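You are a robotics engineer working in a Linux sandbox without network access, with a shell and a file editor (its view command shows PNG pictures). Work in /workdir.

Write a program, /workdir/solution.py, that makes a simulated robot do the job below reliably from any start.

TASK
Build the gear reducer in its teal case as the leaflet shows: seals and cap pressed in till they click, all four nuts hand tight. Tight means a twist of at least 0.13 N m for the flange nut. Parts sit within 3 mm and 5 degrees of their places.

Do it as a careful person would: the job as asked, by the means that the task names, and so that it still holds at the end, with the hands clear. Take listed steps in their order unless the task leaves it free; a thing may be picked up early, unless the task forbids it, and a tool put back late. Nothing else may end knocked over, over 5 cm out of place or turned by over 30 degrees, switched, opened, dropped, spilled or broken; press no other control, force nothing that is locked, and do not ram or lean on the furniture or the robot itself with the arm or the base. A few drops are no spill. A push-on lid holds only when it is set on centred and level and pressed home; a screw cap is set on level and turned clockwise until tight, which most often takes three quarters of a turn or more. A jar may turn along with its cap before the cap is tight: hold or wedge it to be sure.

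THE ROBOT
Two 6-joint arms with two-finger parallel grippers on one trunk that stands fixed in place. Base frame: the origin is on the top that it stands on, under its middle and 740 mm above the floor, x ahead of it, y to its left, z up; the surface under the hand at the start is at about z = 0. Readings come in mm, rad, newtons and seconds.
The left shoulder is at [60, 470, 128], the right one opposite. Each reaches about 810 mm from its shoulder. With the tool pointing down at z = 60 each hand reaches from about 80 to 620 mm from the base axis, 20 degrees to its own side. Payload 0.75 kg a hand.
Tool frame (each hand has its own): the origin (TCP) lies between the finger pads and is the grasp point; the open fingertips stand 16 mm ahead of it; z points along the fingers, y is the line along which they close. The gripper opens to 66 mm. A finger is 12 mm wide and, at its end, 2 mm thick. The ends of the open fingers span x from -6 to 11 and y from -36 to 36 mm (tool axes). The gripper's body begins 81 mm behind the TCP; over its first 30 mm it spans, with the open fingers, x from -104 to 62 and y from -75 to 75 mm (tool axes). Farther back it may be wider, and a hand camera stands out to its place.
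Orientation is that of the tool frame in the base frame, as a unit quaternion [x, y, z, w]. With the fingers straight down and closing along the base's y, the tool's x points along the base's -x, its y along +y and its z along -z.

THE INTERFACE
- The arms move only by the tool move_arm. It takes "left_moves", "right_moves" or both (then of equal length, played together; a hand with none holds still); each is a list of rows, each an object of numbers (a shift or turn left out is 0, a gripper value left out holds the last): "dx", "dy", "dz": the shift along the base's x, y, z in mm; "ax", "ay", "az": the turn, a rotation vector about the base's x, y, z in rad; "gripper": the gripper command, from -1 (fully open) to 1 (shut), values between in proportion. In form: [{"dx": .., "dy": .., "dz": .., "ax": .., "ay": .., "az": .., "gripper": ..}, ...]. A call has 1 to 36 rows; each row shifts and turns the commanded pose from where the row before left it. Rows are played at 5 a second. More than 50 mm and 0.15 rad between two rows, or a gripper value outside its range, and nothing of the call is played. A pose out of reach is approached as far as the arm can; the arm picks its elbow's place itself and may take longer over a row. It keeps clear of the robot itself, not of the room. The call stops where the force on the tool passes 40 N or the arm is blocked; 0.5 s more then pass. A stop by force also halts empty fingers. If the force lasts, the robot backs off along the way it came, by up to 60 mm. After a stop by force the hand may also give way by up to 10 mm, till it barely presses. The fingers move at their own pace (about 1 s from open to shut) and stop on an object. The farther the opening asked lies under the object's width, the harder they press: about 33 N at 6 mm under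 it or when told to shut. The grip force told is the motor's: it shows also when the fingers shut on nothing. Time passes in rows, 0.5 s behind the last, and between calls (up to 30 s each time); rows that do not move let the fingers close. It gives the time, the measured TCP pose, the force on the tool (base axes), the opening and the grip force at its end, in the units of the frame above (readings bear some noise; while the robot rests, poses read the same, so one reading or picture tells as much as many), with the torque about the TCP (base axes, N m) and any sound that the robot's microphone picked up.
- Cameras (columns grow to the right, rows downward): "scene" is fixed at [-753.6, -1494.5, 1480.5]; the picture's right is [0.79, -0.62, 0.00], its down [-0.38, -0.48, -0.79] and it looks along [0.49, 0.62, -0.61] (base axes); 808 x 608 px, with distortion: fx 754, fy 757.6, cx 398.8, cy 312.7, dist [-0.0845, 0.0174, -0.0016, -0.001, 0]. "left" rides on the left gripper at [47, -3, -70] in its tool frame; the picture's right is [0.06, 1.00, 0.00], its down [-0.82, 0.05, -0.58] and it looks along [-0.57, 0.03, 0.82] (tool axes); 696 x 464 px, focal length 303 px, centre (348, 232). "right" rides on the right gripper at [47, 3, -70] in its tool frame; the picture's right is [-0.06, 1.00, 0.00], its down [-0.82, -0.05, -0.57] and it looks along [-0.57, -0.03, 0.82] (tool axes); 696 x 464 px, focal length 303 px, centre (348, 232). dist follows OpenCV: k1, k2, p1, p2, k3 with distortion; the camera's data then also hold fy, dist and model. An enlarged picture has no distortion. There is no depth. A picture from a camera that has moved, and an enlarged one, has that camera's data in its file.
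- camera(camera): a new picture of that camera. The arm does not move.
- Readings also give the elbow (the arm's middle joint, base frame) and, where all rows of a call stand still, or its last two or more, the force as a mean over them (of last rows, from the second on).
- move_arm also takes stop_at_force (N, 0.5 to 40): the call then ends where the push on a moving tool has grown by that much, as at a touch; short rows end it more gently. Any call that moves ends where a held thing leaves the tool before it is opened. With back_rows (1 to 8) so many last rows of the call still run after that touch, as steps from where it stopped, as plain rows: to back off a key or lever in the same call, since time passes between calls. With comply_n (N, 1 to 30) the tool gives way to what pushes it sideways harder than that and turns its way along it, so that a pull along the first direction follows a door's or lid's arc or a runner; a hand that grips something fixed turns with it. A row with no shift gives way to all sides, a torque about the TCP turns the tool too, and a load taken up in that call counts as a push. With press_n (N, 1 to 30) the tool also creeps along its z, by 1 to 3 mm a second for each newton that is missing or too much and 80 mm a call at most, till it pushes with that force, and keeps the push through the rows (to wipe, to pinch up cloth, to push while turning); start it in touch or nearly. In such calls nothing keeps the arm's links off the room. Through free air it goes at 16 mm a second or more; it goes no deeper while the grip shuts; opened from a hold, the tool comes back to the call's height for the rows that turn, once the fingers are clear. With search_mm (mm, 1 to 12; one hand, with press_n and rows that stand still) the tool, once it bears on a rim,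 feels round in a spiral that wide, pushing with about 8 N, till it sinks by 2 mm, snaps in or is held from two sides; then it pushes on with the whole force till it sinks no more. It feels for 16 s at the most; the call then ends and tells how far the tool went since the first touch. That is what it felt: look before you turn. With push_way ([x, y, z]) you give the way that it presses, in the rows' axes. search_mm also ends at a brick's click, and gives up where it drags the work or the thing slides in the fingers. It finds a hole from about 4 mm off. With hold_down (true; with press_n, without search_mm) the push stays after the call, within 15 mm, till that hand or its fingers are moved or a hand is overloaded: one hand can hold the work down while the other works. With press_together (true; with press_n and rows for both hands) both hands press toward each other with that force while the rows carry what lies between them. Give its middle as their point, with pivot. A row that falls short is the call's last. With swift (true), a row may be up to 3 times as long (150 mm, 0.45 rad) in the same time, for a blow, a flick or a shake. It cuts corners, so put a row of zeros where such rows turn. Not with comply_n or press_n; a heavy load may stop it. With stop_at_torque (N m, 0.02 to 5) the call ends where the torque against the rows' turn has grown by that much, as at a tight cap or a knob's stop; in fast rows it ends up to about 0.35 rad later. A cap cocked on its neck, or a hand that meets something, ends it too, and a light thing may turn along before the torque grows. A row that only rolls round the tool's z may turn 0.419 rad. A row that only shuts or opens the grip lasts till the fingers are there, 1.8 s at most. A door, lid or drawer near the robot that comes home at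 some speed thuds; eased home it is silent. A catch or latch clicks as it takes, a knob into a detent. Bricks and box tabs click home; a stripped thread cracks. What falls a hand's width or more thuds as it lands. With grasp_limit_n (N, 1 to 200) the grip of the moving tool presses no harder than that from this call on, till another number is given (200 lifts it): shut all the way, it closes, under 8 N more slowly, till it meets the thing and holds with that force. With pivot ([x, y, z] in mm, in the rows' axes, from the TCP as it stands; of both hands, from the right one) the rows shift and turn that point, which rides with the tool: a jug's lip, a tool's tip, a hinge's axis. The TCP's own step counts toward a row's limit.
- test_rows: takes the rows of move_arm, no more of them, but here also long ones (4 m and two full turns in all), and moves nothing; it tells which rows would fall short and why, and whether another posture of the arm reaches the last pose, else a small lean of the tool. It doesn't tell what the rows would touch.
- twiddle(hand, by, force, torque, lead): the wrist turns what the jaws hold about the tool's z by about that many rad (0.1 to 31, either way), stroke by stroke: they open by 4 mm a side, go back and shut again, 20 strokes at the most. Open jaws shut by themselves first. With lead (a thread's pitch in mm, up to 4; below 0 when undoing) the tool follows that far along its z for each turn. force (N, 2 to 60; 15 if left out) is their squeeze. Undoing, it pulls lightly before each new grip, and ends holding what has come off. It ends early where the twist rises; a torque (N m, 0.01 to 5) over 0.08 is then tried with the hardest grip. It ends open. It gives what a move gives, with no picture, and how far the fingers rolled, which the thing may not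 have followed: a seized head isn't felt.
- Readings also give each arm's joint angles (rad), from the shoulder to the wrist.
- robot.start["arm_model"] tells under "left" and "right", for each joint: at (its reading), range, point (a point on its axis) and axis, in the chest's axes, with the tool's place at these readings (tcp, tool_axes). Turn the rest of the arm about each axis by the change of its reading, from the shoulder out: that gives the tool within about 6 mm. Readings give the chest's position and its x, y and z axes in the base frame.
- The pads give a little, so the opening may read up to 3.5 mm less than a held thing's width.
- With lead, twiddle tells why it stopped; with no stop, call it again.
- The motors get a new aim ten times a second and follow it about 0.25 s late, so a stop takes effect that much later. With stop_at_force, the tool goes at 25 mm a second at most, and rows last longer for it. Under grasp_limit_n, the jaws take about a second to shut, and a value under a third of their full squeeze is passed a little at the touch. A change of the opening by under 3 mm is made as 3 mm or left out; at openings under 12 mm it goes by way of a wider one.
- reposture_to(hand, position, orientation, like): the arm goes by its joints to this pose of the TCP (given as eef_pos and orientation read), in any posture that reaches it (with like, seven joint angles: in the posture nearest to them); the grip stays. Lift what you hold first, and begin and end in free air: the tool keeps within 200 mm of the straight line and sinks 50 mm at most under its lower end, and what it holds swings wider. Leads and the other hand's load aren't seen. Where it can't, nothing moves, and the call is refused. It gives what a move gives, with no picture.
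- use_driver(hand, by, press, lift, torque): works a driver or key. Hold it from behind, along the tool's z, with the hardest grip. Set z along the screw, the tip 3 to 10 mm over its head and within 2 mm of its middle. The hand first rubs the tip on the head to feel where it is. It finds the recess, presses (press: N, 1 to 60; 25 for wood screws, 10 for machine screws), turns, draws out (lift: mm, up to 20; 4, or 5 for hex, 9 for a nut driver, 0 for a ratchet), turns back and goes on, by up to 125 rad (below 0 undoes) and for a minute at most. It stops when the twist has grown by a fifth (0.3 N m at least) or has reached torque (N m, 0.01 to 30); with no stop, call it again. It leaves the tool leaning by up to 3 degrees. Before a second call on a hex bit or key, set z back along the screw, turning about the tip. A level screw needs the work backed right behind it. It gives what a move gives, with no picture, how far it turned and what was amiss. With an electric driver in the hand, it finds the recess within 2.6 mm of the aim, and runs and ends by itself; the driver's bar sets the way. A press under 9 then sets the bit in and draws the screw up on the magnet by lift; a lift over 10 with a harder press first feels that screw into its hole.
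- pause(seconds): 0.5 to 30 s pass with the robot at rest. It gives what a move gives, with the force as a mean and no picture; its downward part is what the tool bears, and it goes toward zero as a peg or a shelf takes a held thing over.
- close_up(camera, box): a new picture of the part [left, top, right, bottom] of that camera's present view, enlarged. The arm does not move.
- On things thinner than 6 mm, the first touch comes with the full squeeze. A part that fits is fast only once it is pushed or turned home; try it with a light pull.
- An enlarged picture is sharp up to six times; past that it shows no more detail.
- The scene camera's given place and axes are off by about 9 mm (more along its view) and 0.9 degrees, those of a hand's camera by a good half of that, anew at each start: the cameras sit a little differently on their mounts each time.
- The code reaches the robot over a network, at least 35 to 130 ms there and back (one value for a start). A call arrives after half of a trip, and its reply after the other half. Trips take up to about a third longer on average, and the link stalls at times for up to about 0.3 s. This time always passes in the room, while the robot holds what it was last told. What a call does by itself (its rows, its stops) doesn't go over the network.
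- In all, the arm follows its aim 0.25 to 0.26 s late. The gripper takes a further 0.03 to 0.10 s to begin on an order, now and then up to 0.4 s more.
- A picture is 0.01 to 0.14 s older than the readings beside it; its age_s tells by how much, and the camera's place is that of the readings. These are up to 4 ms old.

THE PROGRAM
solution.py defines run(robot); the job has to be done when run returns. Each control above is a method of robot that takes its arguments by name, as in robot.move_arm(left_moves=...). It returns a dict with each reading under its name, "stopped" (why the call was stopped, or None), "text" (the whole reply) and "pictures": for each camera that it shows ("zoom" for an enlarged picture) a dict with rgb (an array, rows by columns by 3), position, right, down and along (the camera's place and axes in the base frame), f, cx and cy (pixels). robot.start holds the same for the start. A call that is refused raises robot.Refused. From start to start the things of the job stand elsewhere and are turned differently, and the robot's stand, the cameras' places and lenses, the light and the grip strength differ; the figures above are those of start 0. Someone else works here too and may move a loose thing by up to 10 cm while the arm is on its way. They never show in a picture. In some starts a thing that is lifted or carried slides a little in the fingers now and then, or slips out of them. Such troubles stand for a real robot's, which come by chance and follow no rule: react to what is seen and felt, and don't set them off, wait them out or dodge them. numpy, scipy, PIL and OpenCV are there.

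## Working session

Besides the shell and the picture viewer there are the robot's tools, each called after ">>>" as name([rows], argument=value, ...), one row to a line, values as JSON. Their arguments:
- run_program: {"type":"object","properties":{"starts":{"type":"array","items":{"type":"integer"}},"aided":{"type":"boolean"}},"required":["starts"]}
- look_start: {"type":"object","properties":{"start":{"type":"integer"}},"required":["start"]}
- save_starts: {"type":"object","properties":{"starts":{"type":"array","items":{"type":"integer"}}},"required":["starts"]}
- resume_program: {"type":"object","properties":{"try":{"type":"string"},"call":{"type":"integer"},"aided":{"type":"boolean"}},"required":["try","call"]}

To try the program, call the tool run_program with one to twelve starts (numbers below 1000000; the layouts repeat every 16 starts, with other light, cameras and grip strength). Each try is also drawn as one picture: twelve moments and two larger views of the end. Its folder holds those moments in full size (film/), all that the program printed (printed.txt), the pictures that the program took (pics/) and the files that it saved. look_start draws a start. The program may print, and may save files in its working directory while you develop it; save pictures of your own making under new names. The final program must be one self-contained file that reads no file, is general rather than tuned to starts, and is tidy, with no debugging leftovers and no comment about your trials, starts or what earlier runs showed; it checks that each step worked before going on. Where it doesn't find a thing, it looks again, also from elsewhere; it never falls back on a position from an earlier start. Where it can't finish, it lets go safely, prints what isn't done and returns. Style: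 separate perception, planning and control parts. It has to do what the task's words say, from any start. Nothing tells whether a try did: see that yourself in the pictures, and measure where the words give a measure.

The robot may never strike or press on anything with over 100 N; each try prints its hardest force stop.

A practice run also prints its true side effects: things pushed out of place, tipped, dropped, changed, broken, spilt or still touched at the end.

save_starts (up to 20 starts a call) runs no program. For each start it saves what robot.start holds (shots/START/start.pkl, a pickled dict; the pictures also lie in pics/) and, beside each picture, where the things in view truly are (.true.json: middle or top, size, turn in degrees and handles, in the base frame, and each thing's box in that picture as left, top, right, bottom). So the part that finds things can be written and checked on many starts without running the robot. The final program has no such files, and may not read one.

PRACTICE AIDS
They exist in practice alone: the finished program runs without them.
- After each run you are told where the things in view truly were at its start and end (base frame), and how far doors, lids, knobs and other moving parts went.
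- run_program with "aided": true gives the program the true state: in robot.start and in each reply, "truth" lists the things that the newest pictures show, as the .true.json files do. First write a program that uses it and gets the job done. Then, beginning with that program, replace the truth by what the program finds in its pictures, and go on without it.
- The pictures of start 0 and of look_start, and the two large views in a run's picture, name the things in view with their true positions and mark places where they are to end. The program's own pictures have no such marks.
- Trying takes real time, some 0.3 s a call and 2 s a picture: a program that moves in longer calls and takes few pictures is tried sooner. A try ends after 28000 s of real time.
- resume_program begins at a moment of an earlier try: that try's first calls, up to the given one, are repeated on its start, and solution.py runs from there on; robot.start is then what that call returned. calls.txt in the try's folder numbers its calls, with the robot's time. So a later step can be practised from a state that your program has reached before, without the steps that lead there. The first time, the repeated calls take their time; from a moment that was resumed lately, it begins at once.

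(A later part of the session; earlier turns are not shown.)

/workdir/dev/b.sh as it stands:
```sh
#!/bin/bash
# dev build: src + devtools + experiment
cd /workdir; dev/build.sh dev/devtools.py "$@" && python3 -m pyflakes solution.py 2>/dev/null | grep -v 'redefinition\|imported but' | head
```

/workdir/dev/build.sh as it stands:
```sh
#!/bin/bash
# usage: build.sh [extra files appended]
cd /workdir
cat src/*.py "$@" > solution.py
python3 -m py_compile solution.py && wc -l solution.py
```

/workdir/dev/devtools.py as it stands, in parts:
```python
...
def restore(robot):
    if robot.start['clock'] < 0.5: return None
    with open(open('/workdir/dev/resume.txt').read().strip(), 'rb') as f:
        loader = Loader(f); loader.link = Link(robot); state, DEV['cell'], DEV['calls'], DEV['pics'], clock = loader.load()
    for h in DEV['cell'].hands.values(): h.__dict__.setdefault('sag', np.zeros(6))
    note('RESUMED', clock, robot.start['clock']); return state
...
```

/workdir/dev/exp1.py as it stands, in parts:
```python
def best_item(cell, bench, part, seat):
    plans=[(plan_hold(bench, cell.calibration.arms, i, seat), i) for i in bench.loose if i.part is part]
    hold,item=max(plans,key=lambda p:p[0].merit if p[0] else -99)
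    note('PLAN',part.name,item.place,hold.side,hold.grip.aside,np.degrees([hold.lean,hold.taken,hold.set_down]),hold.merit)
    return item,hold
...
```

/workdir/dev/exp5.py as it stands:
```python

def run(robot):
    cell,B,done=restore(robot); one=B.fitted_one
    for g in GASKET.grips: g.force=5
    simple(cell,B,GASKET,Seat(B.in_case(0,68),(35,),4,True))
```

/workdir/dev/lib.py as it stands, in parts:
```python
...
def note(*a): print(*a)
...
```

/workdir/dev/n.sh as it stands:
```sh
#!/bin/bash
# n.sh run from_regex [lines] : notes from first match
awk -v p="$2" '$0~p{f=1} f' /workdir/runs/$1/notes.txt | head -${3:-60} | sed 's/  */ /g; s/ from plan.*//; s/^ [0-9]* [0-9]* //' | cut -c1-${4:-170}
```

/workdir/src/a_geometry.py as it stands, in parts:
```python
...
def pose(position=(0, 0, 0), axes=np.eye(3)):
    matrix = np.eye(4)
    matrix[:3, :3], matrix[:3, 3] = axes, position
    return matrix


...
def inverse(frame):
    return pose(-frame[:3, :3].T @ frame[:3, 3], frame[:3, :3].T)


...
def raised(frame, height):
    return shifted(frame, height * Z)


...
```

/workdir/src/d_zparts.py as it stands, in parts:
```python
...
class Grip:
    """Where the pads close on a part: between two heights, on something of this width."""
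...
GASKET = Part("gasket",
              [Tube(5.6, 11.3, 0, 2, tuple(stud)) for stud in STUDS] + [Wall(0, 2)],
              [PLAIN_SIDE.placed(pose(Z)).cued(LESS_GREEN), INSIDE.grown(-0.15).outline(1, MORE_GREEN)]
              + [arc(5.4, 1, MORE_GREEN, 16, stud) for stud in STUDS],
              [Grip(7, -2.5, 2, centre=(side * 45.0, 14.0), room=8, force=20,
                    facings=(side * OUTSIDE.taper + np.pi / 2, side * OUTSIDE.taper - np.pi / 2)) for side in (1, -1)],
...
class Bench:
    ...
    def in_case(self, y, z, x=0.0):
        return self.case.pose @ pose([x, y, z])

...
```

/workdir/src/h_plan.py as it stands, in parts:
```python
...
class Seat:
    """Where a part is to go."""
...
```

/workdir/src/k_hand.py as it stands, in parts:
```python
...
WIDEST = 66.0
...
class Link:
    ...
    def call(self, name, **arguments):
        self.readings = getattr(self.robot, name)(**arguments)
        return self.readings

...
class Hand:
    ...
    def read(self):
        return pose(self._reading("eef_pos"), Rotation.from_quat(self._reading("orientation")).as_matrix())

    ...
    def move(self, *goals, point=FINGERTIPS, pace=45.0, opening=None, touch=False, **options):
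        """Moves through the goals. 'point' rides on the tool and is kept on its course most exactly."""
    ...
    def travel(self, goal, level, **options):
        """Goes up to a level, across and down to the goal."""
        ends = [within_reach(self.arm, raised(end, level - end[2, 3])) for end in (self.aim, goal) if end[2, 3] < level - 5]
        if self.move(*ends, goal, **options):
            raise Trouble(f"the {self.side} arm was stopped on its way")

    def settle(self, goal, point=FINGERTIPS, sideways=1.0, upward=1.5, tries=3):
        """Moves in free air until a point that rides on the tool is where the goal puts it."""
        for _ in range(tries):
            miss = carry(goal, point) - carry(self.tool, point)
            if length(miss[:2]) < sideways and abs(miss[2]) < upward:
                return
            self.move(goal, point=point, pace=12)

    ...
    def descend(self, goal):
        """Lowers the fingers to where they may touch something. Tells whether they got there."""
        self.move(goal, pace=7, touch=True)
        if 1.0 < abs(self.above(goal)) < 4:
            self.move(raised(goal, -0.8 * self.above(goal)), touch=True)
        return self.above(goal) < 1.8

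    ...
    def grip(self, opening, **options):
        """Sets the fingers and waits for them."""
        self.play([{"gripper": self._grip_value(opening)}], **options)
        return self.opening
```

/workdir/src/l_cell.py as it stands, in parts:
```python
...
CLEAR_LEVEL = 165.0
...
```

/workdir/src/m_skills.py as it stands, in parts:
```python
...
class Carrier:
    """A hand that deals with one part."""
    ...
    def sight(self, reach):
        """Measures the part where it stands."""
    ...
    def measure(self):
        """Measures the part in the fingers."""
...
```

```bash
cd /workdir; grep -h "PLAN" runs/020_start*/notes.txt | sed 's/  */ /g' | cut -d' ' -f5- | cut -c1-110; dev/n.sh 020_start9 "PLAN gasket" 45
```

```text
p26 PLAN large bearing [ 297. -250. 0.] right 17.261408622121934 [ 0. 330. 350.] 31.009689625117147
p36 PLAN small bearing [129. -61. 0.] right 0.0 [ 0. 20. 0.] 33.494758331878856
p46 PLAN small bearing [ 335. -432. 0.] right -11.041424229600446 [ 12. 350. 30.] 19.68963688869508
p56 PLAN hollow shaft [ 386. -248. 0.] right 0.0 [ 0. 260. 50.] 39.09209392777832
p26 PLAN large bearing [ 339. -259. 0.] right 17.261408622121934 [ 0. 120. 350.] 30.871088695619534
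p36 PLAN small bearing [ 82. -151. 0.] right 0.0 [ 0. 30. 0.] 33.365598496825456
p46 PLAN small bearing [ 406. -204. 0.] right -11.041424229600446 [ 12. 220. 30.] 19.578397298495723
p56 PLAN hollow shaft [280. -55. 0.] right 0.0 [ 0. 20. 50.] 38.937778425267766
p71 PLAN wheel [306. 166. 0.] left 0.0 [ 30. 190. 190.] 20.54963379819842
p26 PLAN large bearing [ 149. -312. 0.] right 17.261408622121934 [ 0. 300. 350.] 29.532023922850115
p37 PLAN small bearing [232. -29. 0.] left 0.0 [ 0. 70. 0.] 36.878168393636045
p47 PLAN small bearing [ 242. -261. 0.] right -11.041424229600446 [ 16. 230. 30.] 14.131878186245283
p57 PLAN hollow shaft [ 188. -171. 0.] right 0.0 [ 4. 60. 60.] 38.16092646408682
p71 PLAN wheel [221. 192. 0.] left 0.0 [ -8. 170. 170.] 29.15502201446026
p84 PLAN sleeve [228. 101. 0.] left 0.0 [ 8. 30. 300.] 31.360984816798837
p95 PLAN layshaft [ 574. -376. 0.] right 0.0 [16. 90. 60.] 34.15824089621681
p105 PLAN input pinion [ 83. -139. 0.] left 0.0 [ 20. 210. 310.] 31.671296852885234
p116 PLAN gasket [255. 406. 10.] left 0.0 [ 0. -97.25 -97.25] 14.85612872933767
p126 PLAN cover [425. 313. 0.] left 0.0 [ 0. -90. -90.] 38.39409843178309
p137 PLAN large bearing [ 368. -389. 0.] right 0.0 [ 4. 230. 60.] 37.93232094931719
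p150 PLAN small bearing [ 261. -149. 0.] right 0.0 [ 16. 230. 60.] 33.42617445535581
p163 PLAN small bearing [ 586. -246. 0.] right 0.0 [30. 60. 50.] 28.78885374176832
p174 PLAN small seal [100. -57. 0.] left 0.0 [ 0. 210. 310.] 36.11743362136984
p188 PLAN cap [ 334. -174. 0.] right 0.0 [ 8. 300. 60.] 28.650261688132648
c318 p116 PLAN gasket [255. 406. 10.] left 0.0 [ 0. -97.25 -97.25] 14.85612872933767
c319 p116 >> move_arm None left hand out of reach, approached as far as the arm can: row 16 (row 16: the arm would meet the robot's body; short by 4.0 mm and 0.0 rad)
c320 p117 sight gasket 0.56 [-0.38 -0.47 -0.46 0.07 -0.02 0.32]
c321 p117 >> move_arm None left hand out of reach, approached as far as the arm can: row 1 (row 1: the arm would meet the robot's body; short by 13.0 mm and 0.017 rad)
c323 p118 sight gasket 0.55 [-0.2 -0.15 0.27 0.03 -0. -0.01]
c324 p118 >> move_arm None left hand out of reach, approached as far as the arm can: row 1 (row 1: the arm would meet the robot's body; short by 11.0 mm and 0.0 rad)
c326 p118 at grasp [ 0.55 0.26 -0.04 -0.18 -0.01 0.46]
c327 p118 gripped 6.5 7 [ 0.06 0.56 -1.65 0.06 -0.11 0.46]
c329 p119 in hand 0.6 58 [ 0.83 1.2 0.47 -0.42 -0.53 -0.56]
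c331 p120 in hand 0.73 72 [-0.33 0. 0.47 0.29 0.15 -0.03]
c332 p121 case seen 0.56 486 [-0.14 -0.07 -0.27 -0.15 -0.17 -0.11]
c333 p121 go 51.8 [0. 0.] [-1.04 -0.68 44.81 0.06 0.52 -0.05] [ 3.2 -5.6 0.1]
c334 p122 in hand 0.75 73 [ 0.59 -0.13 -0.33 0.12 0.13 -0.21]
c335 p123 case seen 0.48 329 [-0.38 0.22 -0.37 -0.12 -0.09 -0.09]
c336 p123 go 44.8 [0. 0.] [ 0.46 -0.51 45.58 0.06 0.15 0.23] [ 3.4 -4.2 0.6]
c337 p123 go 39.8 [0. 0.] [ 0.33 -0.01 41.28 0.21 -0.03 -0.17] [ 3.1 -4.7 1. ]
c338 p123 go 32.3 [0. 0.] [ 0.73 0.29 32.8 -0.15 -0.49 -0.33] [ 2.5 -4.6 0.6]
c338 p123 ENTERED 35.8 0
c339 p123 go 4.0 [0. 0.] [-0. 0.38 8.55 -0.9 -0.67 -0.16] [ 2.4 -2.9 1.3]
c340 p124 in hand 0.46 46 [ 0.39 0.02 0.72 0.47 -1.97 -0.32]
c340 p124 miss [ 0.08 0.76 7.82 -2.79 0.07 0.14]
c346 p126 INSPECT gasket 0.52 85 [ 0.3 -0.04 0.65 -0.4 0.87 0.48]
c346 p126 TRUTH green gasket [ -0. -12.] t0 y-90.0 z[68.0, 70.0]
c346 p126 CHECKPOINT 10 346
c346 p126 PLAN cover [425. 313. 0.] left 0.0 [ 0. -90. -90.] 38.39409843178309
c348 p127 sight cover 0.43 [-1.44 0.09 -1.25 0.08 -0.12 0.14]
c351 p128 sight cover 0.44 [ 0.08 0.51 -0.52 -0.02 -0.03 0.04]
c354 p128 at grasp [-0.46 2.84 -0.35 0.02 -0.35 -0.18]
c355 p128 gripped 45.8 45.6 [-0.46 2.94 -0.55 0.02 -0.35 -0.18]
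c357 p129 in hand 0.47 117 [-0.04 0.12 0.29 -0.1 -0.92 -0.05]
c359 p130 in hand 0.45 111 [-0.08 0.24 0.48 -0.32 0.07 -0.03]
c360 p131 case seen 0.37 164 [-0.18 0.21 0.26 -0.02 -0.04 0.04]
c361 p131 go 68.3 [0. 0.] [-2.13 2.87 60.35 0.46 0.62 0.44] [ 0.9 -0.2 -5.5]
c362 p132 in hand 0.46 114 [ 0.04 -0.02 0.1 0.01 0.02 -0.01]
c363 p133 case seen 0.28 44 [-0.41 -0.38 0.15 -0.01 0.03 -0.01]
c364 p133 go 61.3 [0. 0.] [ 1.06 0.13 64.16 -0.44 -0.31 -0.15] [-0.6 1.4 -6.7]
c365 p133 go 56.3 [0. 0.] [ 1.36 -0.4 57.74 -0.28 -0.47 -0.31] [ 4.2 -6.4 -3.2]
c366 p133 go 48.8 [0. 0.] [-0.99 -0.47 50.94 -0.19 -0.07 -0.14] [ 3.9 -6.4 -2.7]
c367 p133 go 56.3 [0. 0.] [-1.41 -0.57 56.65 -0.19 -0.07 -0.15] [-1.7 1.3 -6.2]
c368 p134 in hand 0.45 113 [ 0.2 -0.34 -0.26 0.06 -0.15 0.02]
c369 p134 go 48.8 [0. 0.] [ 1.07 -0.97 53.8 -0.84 -0.48 0.16] [ 4.3 -6.2 -2.8]
c370 p134 go 56.3 [0. 0.] [ 1.11 0.09 61.51 -0.68 -0.65 0.23] [-1.6 2.3 -6.6]
c371 p134 go 48.8 [0. 0.] [-1.5 0.06 45.99 -0.26 -0.25 0.17] [ 4.4 -6. -2.2]
c371 p134 ENTERED 52.3 2
c372 p134 go 37.8 [0. 0.] [-2.49 0.73 32.77 -0.09 0.07 0.18] [ 3.6 -5. -4.2]
```

```bash
cd /workdir; dev/n.sh 020_start0 "PLAN hollow" 14 220; dev/n.sh 018_start9 "PLAN" 200 220 | grep -B7 -A3 "left the tool"; tail -12 runs/020_start0/calls.txt | cut -c1-250; rm -f pics/a.png; python dev/show.py 020_start0 57-61 3 0.66
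```

```text
c140 p56 PLAN hollow shaft [ 386. -248. 0.] right 0.0 [ 0. 260. 50.] 39.09209392777832
c142 p57 sight hollow shaft 0.75 [-2.91 1.95 0.4 0.03 -0.13 0. ]
c145 p58 sight hollow shaft 0.65 [-0.11 -0.35 0.05 0.02 -0.02 0.01]
c150 p58 at grasp [-0.82 0.44 0.24 0.33 -0.35 -0.14]
c151 p58 gripped 24.0 24.5 [-0.83 0.34 0.04 0.33 -0.35 -0.14]
c152 p58 >> move_arm stopped in row 5 (right hand): the held thing left the tool; the commanded pose is now the measured one stopped in row 5 (right hand): the held thing left the tool; the commanded pose is now the meas
c152 p58 FAILED Traceback (most recent call last):
 File "solution.py", line 1827, in run
 try: step()
 ~~~~^^
 File "solution.py", line 1804, in <lambda>
 yield lambda: simple(cell,B,HOLLOW_SHAFT,Seat(B.in_case(OUTPUT,18),(11,),0))
 ~~~~~~^^^^^^^^^^^^^^^^^^^^^^^^^^^^^^^^^^^^^^^^^^^^^^^^^^^^^^^^
 File "solution.py", line 1789, in simple
c136 p51 >> move_arm None stops so far: 1, the hardest at 40 N
c136 p51 go 10.9 [0. 0.] [ 0.27 -0.8 11.39 0.11 0.17 -0.12] [-1.8 -3.8 0.1]
c137 p51 >> move_arm None stops so far: 1, the hardest at 40 N
c137 p51 go 3.4 [0. 0.] [ 1.8 0.68 9.09 0.27 -0.51 -0.15] [-2.4 -2.2 9.3]
c138 p51 >> move_arm None stops so far: 1, the hardest at 40 N
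c138 p51 go 10.9 [0. 0.] [ 1.15 2.12 11.91 0.34 -0.5 0.26] [-3. -6.8 -1. ]
c139 p52 in hand 0.26 25 [0. 0. 0. 0. 0. 0.]
c140 p52 >> move_arm stopped in row 6 (right hand): the held thing left the tool; the commanded pose is now the measured one stops so far: 1, the hardest at 40 N | stopped in row 6 (right hand): the held thing left the t
c140 p52 go 3.4 [0. 0.] [-1.65 0.22 2.53 0. 0.03 -0.21] [-1.5 -2. 1.9]
c140 p52 ENTERED 1
c141 p52 >> move_arm None stops so far: 1, the hardest at 40 N
142 171.0 s close_up
143 172.4 s move_arm
144 173.2 s move_arm
145 173.2 s close_up
146 174.6 s move_arm
147 175.8 s move_arm
148 176.9 s move_arm
149 178.7 s move_arm
150 179.9 s move_arm
151 181.0 s move_arm
152 182.5 s move_arm
153 182.5 s camera
3
```

View /workdir/pics/a.png

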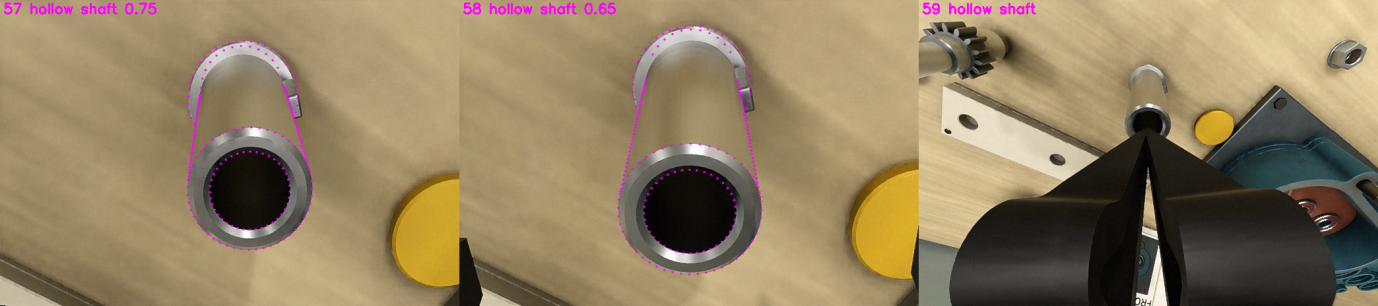

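```bash
cd /workdir; cat dev/resume.txt; grep CHECKPOINT runs/020_start9/notes.txt | tr '\n' ';'; echo; cat runs/026_start9/notes.txt | cut -c1-150 | head -5; echo /workdir/runs/020_start9/ck_318.pkl > dev/resume.txt; dev/b.sh dev/exp1.py dev/exp5.py
```

```text
/workdir/runs/020_start9/ck_318.pkl
  40   68 c57 p26 CHECKPOINT 0 57;  68  112 c91 p37 CHECKPOINT 1 91;  94  149 c119 p47 CHECKPOINT 2 119; 122  191 c145 p57 CHECKPOINT 3 145; 142  220 c172 p67 CHECKPOINT 4 172; 149  235 c180 p71 CHECKPOINT 5 180; 210  300 c224 p84 CHECKPOINT 6 224; 266  337 c254 p95 CHECKPOINT 7 254; 330  375 c285 p105 CHECKPOINT 8 285; 391  418 c318 p116 CHECKPOINT 9 318; 445  452 c346 p126 CHECKPOINT 10 346; 525  497 c381 p137 CHECKPOINT 11 381; 601  543 c419 p150 CHECKPOINT 12 419; 680  589 c456 p163 CHECKPOINT 13 456; 815  636 c489 p174 CHECKPOINT 14 489; 888  692 c532 p188 CHECKPOINT 15 532;
 269  418 c318 p116 RESUMED 417.5 417.8
 269  418 c318 p116 PLAN gasket [255. 406.  10.] left 0.0 [  0.   -97.25 -97.25] 17.52526361486712
 271  422 c319 p116   >> move_arm None left hand out of reach, approached as far as the arm can: row 16 (row 16: the arm would meet the robot's body; 
 272  422 c320 p117 sight gasket 0.55 [-0.67 -0.72 -0.3   0.07 -0.02  0.32]
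 273  423 c321 p117   >> move_arm None left hand out of reach, approached as far as the arm can: row 1 (row 1: the arm would meet the robot's body; sh
2054 solution.py
```

>>> resume_program(try="020_start9", call=318, aided=true)

```text
start 9: the program ran to its end; ended at 453 s after 29 calls; force stops 0; side effects: red gasket broken; picture: runs/029_start9/film.png
truly, at the start (base frame, mm): small ball bearing middle [261.0, -149.0, 6.0], turned -80.0 degrees; small ball bearing middle [242.0, -261.0, 6.0], turned -97.0 degrees; large ball bearing middle [368.0, -389.0, 6.0], turned -123.0 degrees; small ball bearing middle [232.0, -29.0, 6.0], turned -4.0 degrees; small ball bearing middle [586.0, -246.0, 6.0], turned 68.0 degrees; large ball bearing middle [149.0, -312.0, 6.0], turned -144.0 degrees; hollow output shaft middle [188.0, -171.0, 44.0], turned 94.0 degrees; input pinion shaft middle [83.0, -139.0, 52.0], turned 153.0 degrees; layshaft gear middle [574.0, -376.0, 34.0], turned 11.0 degrees; bronze output wheel middle [221.0, 192.0, 13.0], turned -102.0 degrees; spacer sleeve middle [228.0, 101.0, 8.0], turned -2.0 degrees; green gasket middle [255.0, 394.0, 11.0], turned -90.0 degrees; gear case cover middle [425.0, 301.0, 12.0], turned -90.0 degrees; small oil seal middle [100.0, -57.0, 4.0], turned 158.0 degrees; blind cap middle [334.0, -174.0, 4.0], turned -160.0 degrees; large oil seal middle [214.0, -407.0, 4.0], turned 90.0 degrees
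truly, at the end (base frame, mm): small ball bearing middle [261.0, -149.0, 6.0], turned -80.0 degrees; small ball bearing middle [360.0, 86.0, 23.0], turned -112.0 degrees; large ball bearing middle [368.0, -389.0, 6.0], turned -123.0 degrees; small ball bearing middle [586.0, -246.0, 6.0], turned 68.0 degrees; hollow output shaft middle [360.0, -20.0, 62.0], turned 93.0 degrees; input pinion shaft middle [360.0, 86.0, 70.0], turned -171.0 degrees; layshaft gear middle [360.0, 38.0, 52.0], turned 51.0 degrees; bronze output wheel middle [360.0, -21.0, 45.0], turned 94.0 degrees; spacer sleeve middle [360.0, -20.0, 66.0], turned 4.0 degrees; green gasket middle [360.0, 26.0, 69.0], turned -90.0 degrees; gear case cover middle [425.0, 301.0, 12.0], turned -90.0 degrees; small oil seal middle [100.0, -57.0, 4.0], turned 158.0 degrees; blind cap middle [334.0, -174.0, 4.0], turned -160.0 degrees; large oil seal middle [214.0, -407.0, 4.0], turned 90.0 degrees; flange nut middle [198.0, 22.0, 6.0], turned 51.0 degrees; flange nut middle [118.0, -219.0, 6.0], turned -50.0 degrees
```

```bash
cd /workdir; dev/n.sh 029_start9 RESUMED 40; grep -A18 "grasp_limit" runs/029_start9/replies.txt | grep -i "gripper\|#"; cat runs/029_start9/printed.txt; rm -f pics/a.png; python dev/show.py 029_start9 117-127 3 0.66 raw
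```

```text
c318 p116 RESUMED 417.5 417.8
c318 p116 PLAN gasket [255. 406. 10.] left 0.0 [ 0. -82.75 -82.75] 16.628878657850073
c320 p117 sight gasket 0.59 [-1.35 -0.38 -1.28 -0.03 -0.09 -0.21]
c323 p118 sight gasket 0.61 [ 0.01 0.25 -0.3 -0.07 -0.09 0.03]
c325 p118 at grasp [-0.52 -0.34 0.07 0.08 0.07 -0.09]
c326 p118 gripped 6.5 7 [-1.22 -0.15 -0.33 0. 0.15 -0.09]
c328 p119 in hand 0.6 58 [ 0.09 -0.23 0.02 -0.44 -0.43 -0.2 ]
c330 p120 in hand 0.7 67 [ 0.3 -0.23 0.22 -0.3 0.16 0.24]
c331 p121 case seen 0.54 401 [ 0.16 0.26 -0.08 -0.05 0.08 -0.07]
c332 p121 go 51.0 [0. 0.] [-0.23 -0.14 50.93 0.28 0.37 0.28] [ 1.7 -2.4 1.7]
c333 p122 in hand 0.62 58 [ 0.09 -0.1 0.04 -0.31 -0.04 0.1 ]
c334 p123 case seen 0.47 304 [-0.06 0.6 -0.07 -0.16 0.15 0.17]
c335 p123 go 44.0 [0. 0.] [-1.19 0.89 40.93 0.04 0.46 -0.04] [ 5.4 -6.3 1.3]
c336 p123 go 31.5 [0. 0.] [ 1.98 0.14 36.94 -0.09 -0.52 -0.36] [ 4.4 -5.7 1.4]
c337 p123 go 39.0 [0. 0.] [ 1.35 0.77 43.03 0.08 -0.51 -0.36] [-1.9 1.6 -1.3]
c338 p124 in hand 0.65 62 [ 0. 0.13 -0.24 -0.14 -0.01 0.04]
c339 p124 go 31.5 [0. 0.] [-0.09 -1.15 31.53 -0.26 -0.02 0.17] [ 5.7 -5.2 1.5]
c339 p124 ENTERED 35 1
c340 p124 go 4.0 [0. 0.] [-0.44 0.18 3.43 -0.34 -0.11 0.35] [ 5.2 -6.6 2.3]
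c341 p125 in hand 0.48 46 [ 1.17 -0.24 -0.34 -0.35 0.08 0.7 ]
c341 p125 miss [-0.83 1.31 3.77 -0.24 -0.45 -0.35]
c347 p127 INSPECT gasket 0.45 71 [ 0.06 0.07 -0.35 -0.34 0.49 0.14]
c347 p127 TRUTH green gasket [ -0. -12.] t0 y-90.0 z[68.0, 70.0]
#326 move_arm {'left_moves': 1, 'grasp_limit_n': 5} 
left_gripper_width: 6.5
left_gripper_force: 33.0
right_gripper_width: 65.9
right_gripper_force: 0.0
11
```

View /workdir/pics/a.png

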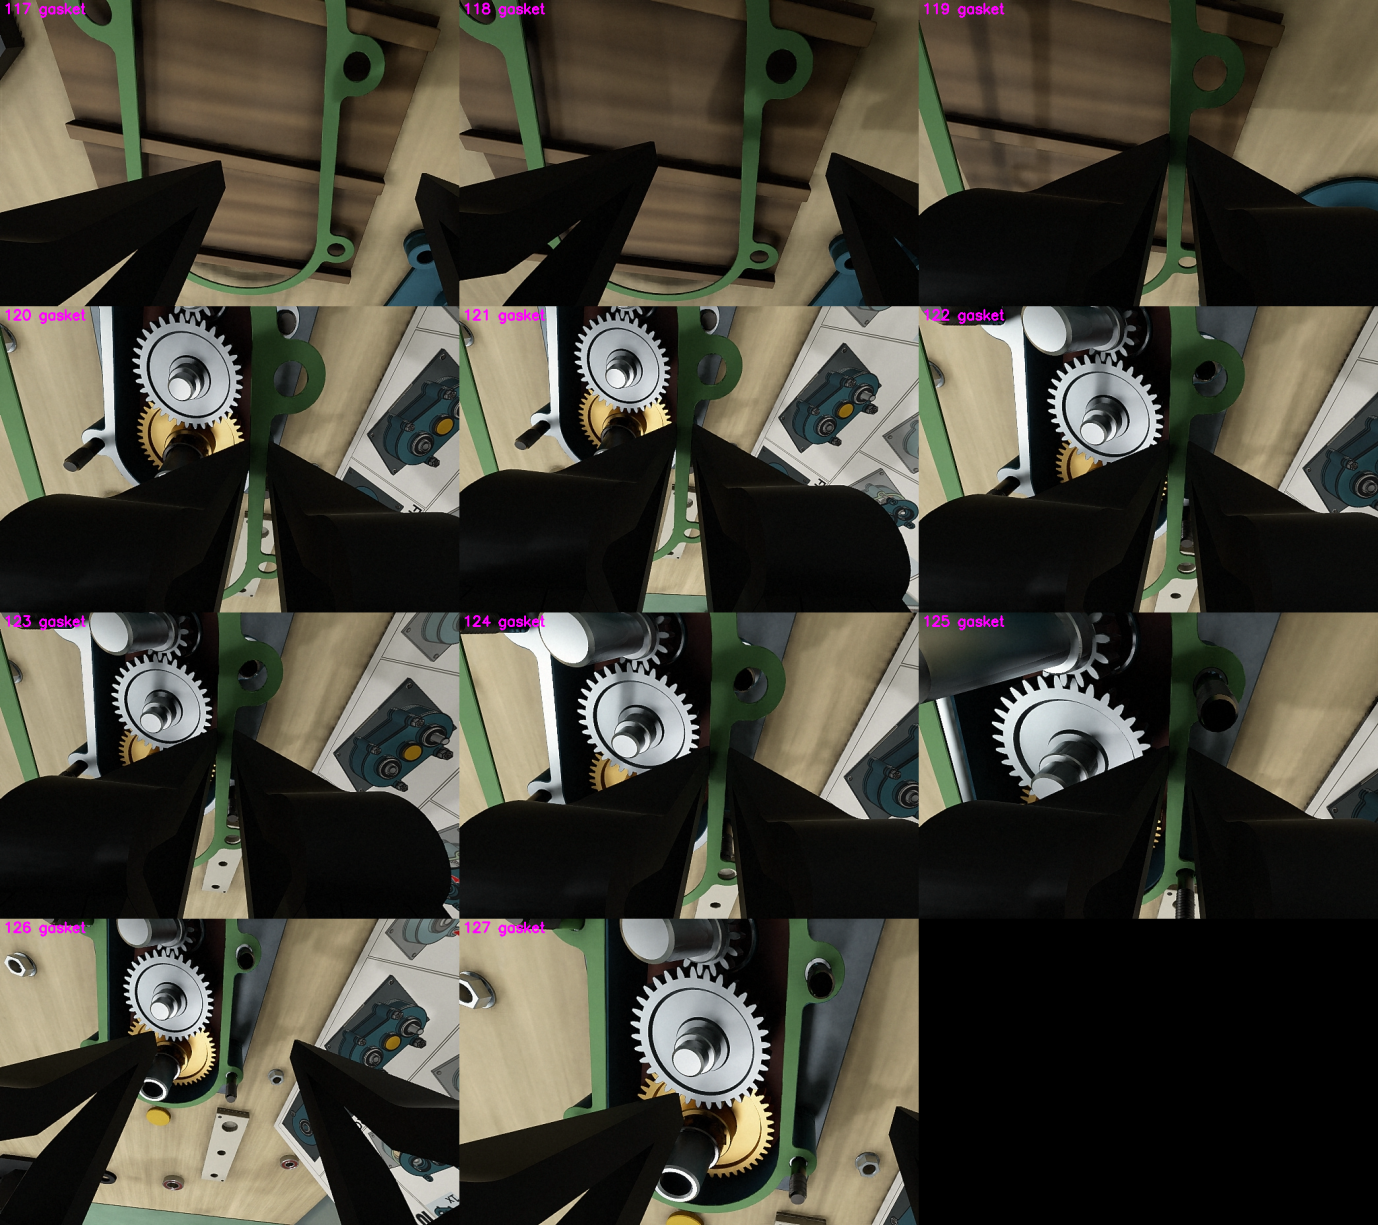

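```bash
cd /workdir; grep "left_gripper_force" runs/029_start9/replies.txt | tr '\n' ' '; cat > dev/exp5.py <<'E'

def run(robot):
    cell,B,done=restore(robot); one=B.fitted_one
    item,hold=best_item(cell,B,GASKET,Seat(B.in_case(0,68),(35,),4,True))
    c=Carrier(cell,B,item,hold); h=c.hand; grip=hold.grip
    h.travel(raised(item.pose@hold.grasp,40),CLEAR_LEVEL,opening=WIDEST); c.sight(9); goal=item.pose@hold.grasp
    h.move(raised(goal,10),pace=10,opening=23); h.settle(raised(goal,10)); h.descend(goal)
    def st(t): note(t,h.opening,cell.link.readings['left_gripper_force'])
    if MODE=='hard':
        h.grip(0,grasp_limit_n=5); st('shut')
        for k in range(2): cell.link.call('pause',seconds=1); st('later')
    h.grip(23); st('open'); h.move(raised(goal,40),pace=10)
MODE='hard'
E
dev/b.sh dev/exp1.py dev/exp5.py
```

```text
left_gripper_force: 0.0 left_gripper_force: 0.1 left_gripper_force: 0.0 left_gripper_force: 0.0 left_gripper_force: 0.0 left_gripper_force: 33.0 left_gripper_force: 7.7 left_gripper_force: 7.5 left_gripper_force: 7.6 left_gripper_force: 7.6 left_gripper_force: 7.7 left_gripper_force: 6.9 left_gripper_force: 7.2 left_gripper_force: 7.3 left_gripper_force: 0.1 left_gripper_force: 0.1 left_gripper_force: 0.0 left_gripper_force: 0.1 2062 solution.py
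```

>>> resume_program(try="020_start9", call=318)

```text
start 9: the program ran to its end; ended at 436 s after 11 calls; force stops 0; side effects: red gasket broken; picture: runs/030_start9/film.png
truly, at the start (base frame, mm): small ball bearing middle [261.0, -149.0, 6.0], turned -80.0 degrees; small ball bearing middle [242.0, -261.0, 6.0], turned -97.0 degrees; large ball bearing middle [368.0, -389.0, 6.0], turned -123.0 degrees; small ball bearing middle [232.0, -29.0, 6.0], turned -4.0 degrees; small ball bearing middle [586.0, -246.0, 6.0], turned 68.0 degrees; large ball bearing middle [149.0, -312.0, 6.0], turned -144.0 degrees; hollow output shaft middle [188.0, -171.0, 44.0], turned 94.0 degrees; input pinion shaft middle [83.0, -139.0, 52.0], turned 153.0 degrees; layshaft gear middle [574.0, -376.0, 34.0], turned 11.0 degrees; bronze output wheel middle [221.0, 192.0, 13.0], turned -102.0 degrees; spacer sleeve middle [228.0, 101.0, 8.0], turned -2.0 degrees; green gasket middle [255.0, 394.0, 11.0], turned -90.0 degrees; gear case cover middle [425.0, 301.0, 12.0], turned -90.0 degrees; small oil seal middle [100.0, -57.0, 4.0], turned 158.0 degrees; blind cap middle [334.0, -174.0, 4.0], turned -160.0 degrees; large oil seal middle [214.0, -407.0, 4.0], turned 90.0 degrees
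truly, at the end (base frame, mm): small ball bearing middle [261.0, -149.0, 6.0], turned -80.0 degrees; small ball bearing middle [360.0, 86.0, 23.0], turned -112.0 degrees; large ball bearing middle [368.0, -389.0, 6.0], turned -123.0 degrees; small ball bearing middle [586.0, -246.0, 6.0], turned 68.0 degrees; hollow output shaft middle [360.0, -20.0, 62.0], turned 93.0 degrees; input pinion shaft middle [360.0, 86.0, 70.0], turned -171.0 degrees; layshaft gear middle [360.0, 38.0, 52.0], turned 51.0 degrees; bronze output wheel middle [360.0, -21.0, 45.0], turned 94.0 degrees; spacer sleeve middle [360.0, -20.0, 66.0], turned 4.0 degrees; green gasket middle [252.0, 394.0, 11.0], turned -90.0 degrees; gear case cover middle [425.0, 301.0, 12.0], turned -90.0 degrees; small oil seal middle [100.0, -57.0, 4.0], turned 158.0 degrees; blind cap middle [334.0, -174.0, 4.0], turned -160.0 degrees; large oil seal middle [214.0, -407.0, 4.0], turned 90.0 degrees; flange nut middle [198.0, 22.0, 6.0], turned 51.0 degrees; flange nut middle [118.0, -219.0, 6.0], turned -50.0 degrees
```

```bash
cd /workdir; python - <<'E'
s=open('dev/exp5.py').read()
s=s.replace("    h.grip(23); st('open')","""    if MODE=='soft':
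        h.grip(5.6); st('shut')
        for k in range(2): cell.link.call('pause',seconds=1); st('later')
        c.in_hand=inverse(h.tool)@item.pose
        h.move(raised(goal,30),pace=10); c.measure(); st('up'); h.move(raised(goal,60),raised(goal,30),pace=30); c.measure(); st('up'); h.move(raised(goal,1),pace=6)
    h.grip(23); st('open')""").replace("MODE='hard'\n","MODE='soft'\n")
open('dev/exp5.py','w').write(s)
E
dev/b.sh dev/exp1.py dev/exp5.py
```

```text
2067 solution.py
```

>>> resume_program(try="020_start9", call=318)

```text
start 9: the program ran to its end; ended at 441 s after 16 calls; force stops 0; side effects: red gasket broken; picture: runs/031_start9/film.png
truly, at the start (base frame, mm): small ball bearing middle [261.0, -149.0, 6.0], turned -80.0 degrees; small ball bearing middle [242.0, -261.0, 6.0], turned -97.0 degrees; large ball bearing middle [368.0, -389.0, 6.0], turned -123.0 degrees; small ball bearing middle [232.0, -29.0, 6.0], turned -4.0 degrees; small ball bearing middle [586.0, -246.0, 6.0], turned 68.0 degrees; large ball bearing middle [149.0, -312.0, 6.0], turned -144.0 degrees; hollow output shaft middle [188.0, -171.0, 44.0], turned 94.0 degrees; input pinion shaft middle [83.0, -139.0, 52.0], turned 153.0 degrees; layshaft gear middle [574.0, -376.0, 34.0], turned 11.0 degrees; bronze output wheel middle [221.0, 192.0, 13.0], turned -102.0 degrees; spacer sleeve middle [228.0, 101.0, 8.0], turned -2.0 degrees; green gasket middle [255.0, 394.0, 11.0], turned -90.0 degrees; gear case cover middle [425.0, 301.0, 12.0], turned -90.0 degrees; small oil seal middle [100.0, -57.0, 4.0], turned 158.0 degrees; blind cap middle [334.0, -174.0, 4.0], turned -160.0 degrees; large oil seal middle [214.0, -407.0, 4.0], turned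 90.0 degrees
truly, at the end (base frame, mm): small ball bearing middle [261.0, -149.0, 6.0], turned -80.0 degrees; small ball bearing middle [360.0, 86.0, 23.0], turned -112.0 degrees; large ball bearing middle [368.0, -389.0, 6.0], turned -123.0 degrees; small ball bearing middle [586.0, -246.0, 6.0], turned 68.0 degrees; hollow output shaft middle [360.0, -20.0, 62.0], turned 93.0 degrees; input pinion shaft middle [360.0, 86.0, 70.0], turned -171.0 degrees; layshaft gear middle [360.0, 38.0, 52.0], turned 51.0 degrees; bronze output wheel middle [360.0, -21.0, 45.0], turned 94.0 degrees; spacer sleeve middle [360.0, -20.0, 66.0], turned 4.0 degrees; green gasket middle [253.0, 395.0, 11.0], turned -91.0 degrees; gear case cover middle [425.0, 301.0, 12.0], turned -90.0 degrees; small oil seal middle [100.0, -57.0, 4.0], turned 158.0 degrees; blind cap middle [334.0, -174.0, 4.0], turned -160.0 degrees; large oil seal middle [214.0, -407.0, 4.0], turned 90.0 degrees; flange nut middle [198.0, 22.0, 6.0], turned 51.0 degrees; flange nut middle [118.0, -219.0, 6.0], turned -50.0 degrees
```

```bash
cd /workdir; dev/n.sh 031_start9 RESUMED 40
```

```text
c318 p116 RESUMED 417.5 417.8
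c318 p116 PLAN gasket [255. 406. 10.] left 0.0 [ 0. -82.75 -82.75] 16.628878657850073
c320 p117 sight gasket 0.6 [-1.38 -0.4 -1.34 -0.05 -0.08 -0.21]
c325 p117 shut 6.5 25.6
c326 p117 later 6.5 25.7
c327 p117 later 6.5 25.3
c329 p118 in hand 0.52 47 [ 0.64 -0.82 0.71 -0.41 -0.45 0.22]
c329 p118 up 6.5 25.3
c331 p119 in hand 0.63 57 [ 0.13 -0.25 -0.02 -0.38 0.03 0.17]
c331 p119 up 6.5 26.0
c333 p119 open 22.4 0.1
```

```bash
cd /workdir; python - <<'E'
s=open('dev/exp5.py').read()
s=s.replace("    h.grip(23); st('open')","""    if MODE=='ear':
        h.grip(0,grasp_limit_n=3); st('shut')
        for k in range(2): cell.link.call('pause',seconds=1); st('later')
        c.in_hand=inverse(h.tool)@item.pose
        h.move(raised(goal,30),pace=10); c.measure(); st('up'); h.move(raised(goal,60),raised(goal,30),pace=30); c.measure(); st('up'); h.move(raised(goal,1),pace=6)
        h.grip(40); h.move(raised(goal,40),pace=10); h.grip(20,grasp_limit_n=200)
        for w in (12,9,8,7,6,5,4,3):
            h.grip(20); h.grip(w); st('free %d'%w)
        return
    h.grip(23); st('open')""").replace("MODE='soft'\n","MODE='ear'\n")
s=s.replace("    item,hold=best","    GASKET.grips=[Grip(24.4,-2.5,2,centre=(side*50.0,44.5),room=7,facings=(np.pi/2,-np.pi/2)) for side in (1,-1)]\n    item,hold=best").replace("opening=23)","opening=grip.width+15)")
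open('dev/exp5.py','w').write(s)
E
dev/b.sh dev/exp1.py dev/exp5.py
```

```text
2077 solution.py
```

>>> resume_program(try="020_start9", call=318)

```text
start 9: the program ran to its end; ended at 464 s after 35 calls; force stops 0; side effects: red gasket broken; picture: runs/032_start9/film.png
truly, at the start (base frame, mm): small ball bearing middle [261.0, -149.0, 6.0], turned -80.0 degrees; small ball bearing middle [242.0, -261.0, 6.0], turned -97.0 degrees; large ball bearing middle [368.0, -389.0, 6.0], turned -123.0 degrees; small ball bearing middle [232.0, -29.0, 6.0], turned -4.0 degrees; small ball bearing middle [586.0, -246.0, 6.0], turned 68.0 degrees; large ball bearing middle [149.0, -312.0, 6.0], turned -144.0 degrees; hollow output shaft middle [188.0, -171.0, 44.0], turned 94.0 degrees; input pinion shaft middle [83.0, -139.0, 52.0], turned 153.0 degrees; layshaft gear middle [574.0, -376.0, 34.0], turned 11.0 degrees; bronze output wheel middle [221.0, 192.0, 13.0], turned -102.0 degrees; spacer sleeve middle [228.0, 101.0, 8.0], turned -2.0 degrees; green gasket middle [255.0, 394.0, 11.0], turned -90.0 degrees; gear case cover middle [425.0, 301.0, 12.0], turned -90.0 degrees; small oil seal middle [100.0, -57.0, 4.0], turned 158.0 degrees; blind cap middle [334.0, -174.0, 4.0], turned -160.0 degrees; large oil seal middle [214.0, -407.0, 4.0], turned 90.0 degrees
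truly, at the end (base frame, mm): small ball bearing middle [261.0, -149.0, 6.0], turned -80.0 degrees; small ball bearing middle [360.0, 86.0, 23.0], turned -112.0 degrees; large ball bearing middle [368.0, -389.0, 6.0], turned -123.0 degrees; small ball bearing middle [586.0, -246.0, 6.0], turned 68.0 degrees; hollow output shaft middle [360.0, -20.0, 62.0], turned 93.0 degrees; input pinion shaft middle [360.0, 86.0, 70.0], turned -171.0 degrees; layshaft gear middle [360.0, 38.0, 52.0], turned 51.0 degrees; bronze output wheel middle [360.0, -21.0, 45.0], turned 94.0 degrees; spacer sleeve middle [360.0, -20.0, 66.0], turned 4.0 degrees; green gasket middle [246.0, 402.0, 11.0], turned -97.0 degrees; gear case cover middle [425.0, 301.0, 12.0], turned -90.0 degrees; small oil seal middle [100.0, -57.0, 4.0], turned 158.0 degrees; blind cap middle [334.0, -174.0, 4.0], turned -160.0 degrees; large oil seal middle [214.0, -407.0, 4.0], turned 90.0 degrees; flange nut middle [198.0, 22.0, 6.0], turned 51.0 degrees; flange nut middle [118.0, -219.0, 6.0], turned -50.0 degrees
```

```bash
cd /workdir; dev/n.sh 032_start9 RESUMED 40
```

```text
c318 p116 RESUMED 417.5 417.8
c318 p116 PLAN gasket [255. 406. 10.] left 0.0 [ 30. -90. -90.] -11.161307821638122
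c320 p117 sight gasket 0.57 [-1.42 -0.13 -1.19 0.03 -0.05 -0.37]
c327 p117 shut 24.9 3.8
c328 p117 later 24.9 3.5
c329 p117 later 24.9 3.8
c331 p118 in hand 0.16 23 [0. 0. 0. 0. 0. 0.]
c331 p118 up 24.5 2.2
c333 p119 in hand 0.11 16 [0. 0. 0. 0. 0. 0.]
c333 p119 up 24.1 3.4
c339 p119 free 12 12.2 0.0
c341 p119 free 9 8.4 0.1
c343 p119 free 8 8.7 0.0
c345 p119 free 7 7.4 0.0
c347 p119 free 6 5.1 0.0
c349 p119 free 5 4.2 0.1
c351 p119 free 4 4.4 0.0
c353 p119 free 3 2.9 0.1
```

```bash
cd /workdir; rm -f pics/a.png; python dev/show.py 032_start9 117-119 3 0.66 raw; cat > dev/exp7.py <<'E'

def run(robot):
    robot.pause(seconds=1)
E
dev/b.sh dev/exp7.py
```

```text
3
2000 solution.py
```

>>> resume_program(try="020_start9", call=318)

```text
start 9: the program ran to its end; ended at 420 s after 1 calls; force stops 0; side effects: none; picture: runs/033_start9/film.png
truly, at the start (base frame, mm): small ball bearing middle [261.0, -149.0, 6.0], turned -80.0 degrees; small ball bearing middle [242.0, -261.0, 6.0], turned -97.0 degrees; large ball bearing middle [368.0, -389.0, 6.0], turned -123.0 degrees; small ball bearing middle [232.0, -29.0, 6.0], turned -4.0 degrees; small ball bearing middle [586.0, -246.0, 6.0], turned 68.0 degrees; large ball bearing middle [149.0, -312.0, 6.0], turned -144.0 degrees; hollow output shaft middle [188.0, -171.0, 44.0], turned 94.0 degrees; input pinion shaft middle [83.0, -139.0, 52.0], turned 153.0 degrees; layshaft gear middle [574.0, -376.0, 34.0], turned 11.0 degrees; bronze output wheel middle [221.0, 192.0, 13.0], turned -102.0 degrees; spacer sleeve middle [228.0, 101.0, 8.0], turned -2.0 degrees; green gasket middle [255.0, 394.0, 11.0], turned -90.0 degrees; gear case cover middle [425.0, 301.0, 12.0], turned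 -90.0 degrees; small oil seal middle [100.0, -57.0, 4.0], turned 158.0 degrees; blind cap middle [334.0, -174.0, 4.0], turned -160.0 degrees; large oil seal middle [214.0, -407.0, 4.0], turned 90.0 degrees
truly, at the end (base frame, mm): small ball bearing middle [261.0, -149.0, 6.0], turned -80.0 degrees; small ball bearing middle [360.0, 86.0, 23.0], turned -112.0 degrees; large ball bearing middle [368.0, -389.0, 6.0], turned -123.0 degrees; small ball bearing middle [586.0, -246.0, 6.0], turned 68.0 degrees; hollow output shaft middle [360.0, -20.0, 62.0], turned 93.0 degrees; input pinion shaft middle [360.0, 86.0, 70.0], turned -171.0 degrees; layshaft gear middle [360.0, 38.0, 52.0], turned 51.0 degrees; bronze output wheel middle [360.0, -21.0, 45.0], turned 94.0 degrees; spacer sleeve middle [360.0, -20.0, 66.0], turned 4.0 degrees; green gasket middle [255.0, 394.0, 11.0], turned -90.0 degrees; gear case cover middle [425.0, 301.0, 12.0], turned -90.0 degrees; small oil seal middle [100.0, -57.0, 4.0], turned 158.0 degrees; blind cap middle [334.0, -174.0, 4.0], turned -160.0 degrees; large oil seal middle [214.0, -407.0, 4.0], turned 90.0 degrees; flange nut middle [198.0, 22.0, 6.0], turned 51.0 degrees; flange nut middle [118.0, -219.0, 6.0], turned -50.0 degrees
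```

View /workdir/pics/a.png

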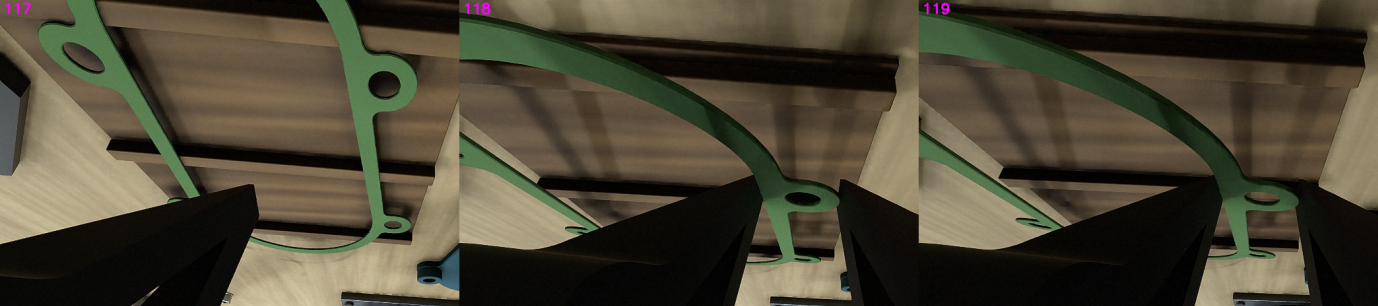

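```bash
cd /workdir; cat > dev/exp5.py <<'E'

def run(robot):
    cell,B,done=restore(robot); one=B.fitted_one
    GASKET.grips=[Grip(23.7,-2.5,2,centre=(side*63.0,-57.6),room=7,facings=(np.pi/2,-np.pi/2)) for side in (1,-1)]
    item,hold=best_item(cell,B,GASKET,Seat(B.in_case(0,68),(35,),4,True))
    c=Carrier(cell,B,item,hold); h=c.hand; grip=hold.grip
    h.travel(raised(item.pose@hold.grasp,40),CLEAR_LEVEL,opening=WIDEST); c.sight(9); goal=item.pose@hold.grasp
    h.move(raised(goal,10),pace=10,opening=grip.width+15); h.settle(raised(goal,10)); h.descend(goal)
    def st(t): note(t,h.opening,cell.link.readings['left_gripper_force'])
    h.grip(0,grasp_limit_n=LIMIT); st('shut')
    for k in range(2): cell.link.call('pause',seconds=1); st('later')
    c.in_hand=inverse(h.tool)@item.pose; c.measure()
    if LIFT:
        h.move(raised(goal,30),pace=10); c.measure(); st('up'); h.move(raised(goal,60),raised(goal,30),pace=30); c.measure(); st('up'); h.move(raised(goal,1),pace=6)
    h.grip(40); h.move(raised(goal,40),pace=10)
LIMIT,LIFT=1,0
E
dev/b.sh dev/exp1.py dev/exp5.py
```

```text
2065 solution.py
```

>>> resume_program(try="020_start9", call=318)

```text
start 9: the program ran to its end; ended at 435 s after 10 calls; force stops 0; side effects: red gasket broken; picture: runs/034_start9/film.png
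truly, at the start (base frame, mm): small ball bearing middle [261.0, -149.0, 6.0], turned -80.0 degrees; small ball bearing middle [242.0, -261.0, 6.0], turned -97.0 degrees; large ball bearing middle [368.0, -389.0, 6.0], turned -123.0 degrees; small ball bearing middle [232.0, -29.0, 6.0], turned -4.0 degrees; small ball bearing middle [586.0, -246.0, 6.0], turned 68.0 degrees; large ball bearing middle [149.0, -312.0, 6.0], turned -144.0 degrees; hollow output shaft middle [188.0, -171.0, 44.0], turned 94.0 degrees; input pinion shaft middle [83.0, -139.0, 52.0], turned 153.0 degrees; layshaft gear middle [574.0, -376.0, 34.0], turned 11.0 degrees; bronze output wheel middle [221.0, 192.0, 13.0], turned -102.0 degrees; spacer sleeve middle [228.0, 101.0, 8.0], turned -2.0 degrees; green gasket middle [255.0, 394.0, 11.0], turned -90.0 degrees; gear case cover middle [425.0, 301.0, 12.0], turned -90.0 degrees; small oil seal middle [100.0, -57.0, 4.0], turned 158.0 degrees; blind cap middle [334.0, -174.0, 4.0], turned -160.0 degrees; large oil seal middle [214.0, -407.0, 4.0], turned 90.0 degrees
truly, at the end (base frame, mm): small ball bearing middle [261.0, -149.0, 6.0], turned -80.0 degrees; small ball bearing middle [360.0, 86.0, 23.0], turned -112.0 degrees; large ball bearing middle [368.0, -389.0, 6.0], turned -123.0 degrees; small ball bearing middle [586.0, -246.0, 6.0], turned 68.0 degrees; hollow output shaft middle [360.0, -20.0, 62.0], turned 93.0 degrees; input pinion shaft middle [360.0, 86.0, 70.0], turned -171.0 degrees; layshaft gear middle [360.0, 38.0, 52.0], turned 51.0 degrees; bronze output wheel middle [360.0, -21.0, 45.0], turned 94.0 degrees; spacer sleeve middle [360.0, -20.0, 66.0], turned 4.0 degrees; green gasket middle [257.0, 394.0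, 11.0], turned -89.0 degrees; gear case cover middle [425.0, 301.0, 12.0], turned -90.0 degrees; small oil seal middle [100.0, -57.0, 4.0], turned 158.0 degrees; blind cap middle [334.0, -174.0, 4.0], turned -160.0 degrees; large oil seal middle [214.0, -407.0, 4.0], turned 90.0 degrees; flange nut middle [198.0, 22.0, 6.0], turned 51.0 degrees; flange nut middle [118.0, -219.0, 6.0], turned -50.0 degrees
```

```bash
cd /workdir; dev/n.sh 034_start9 RESUMED 40
```

```text
c318 p116 RESUMED 417.5 417.8
c318 p116 PLAN gasket [255. 406. 10.] left 0.0 [ 20. -90. -90.] -1.094927745111062
c320 p117 sight gasket 0.48 [-0.04 0.3 -0.16 -0. 0.05 0.07]
c323 p117 shut 24.5 3.8
c324 p117 later 24.5 3.4
c325 p117 later 24.5 3.7
c326 p118 in hand 0.57 26 [-0.86 2.6 -4.98 0.32 4.68 -0.28]
```

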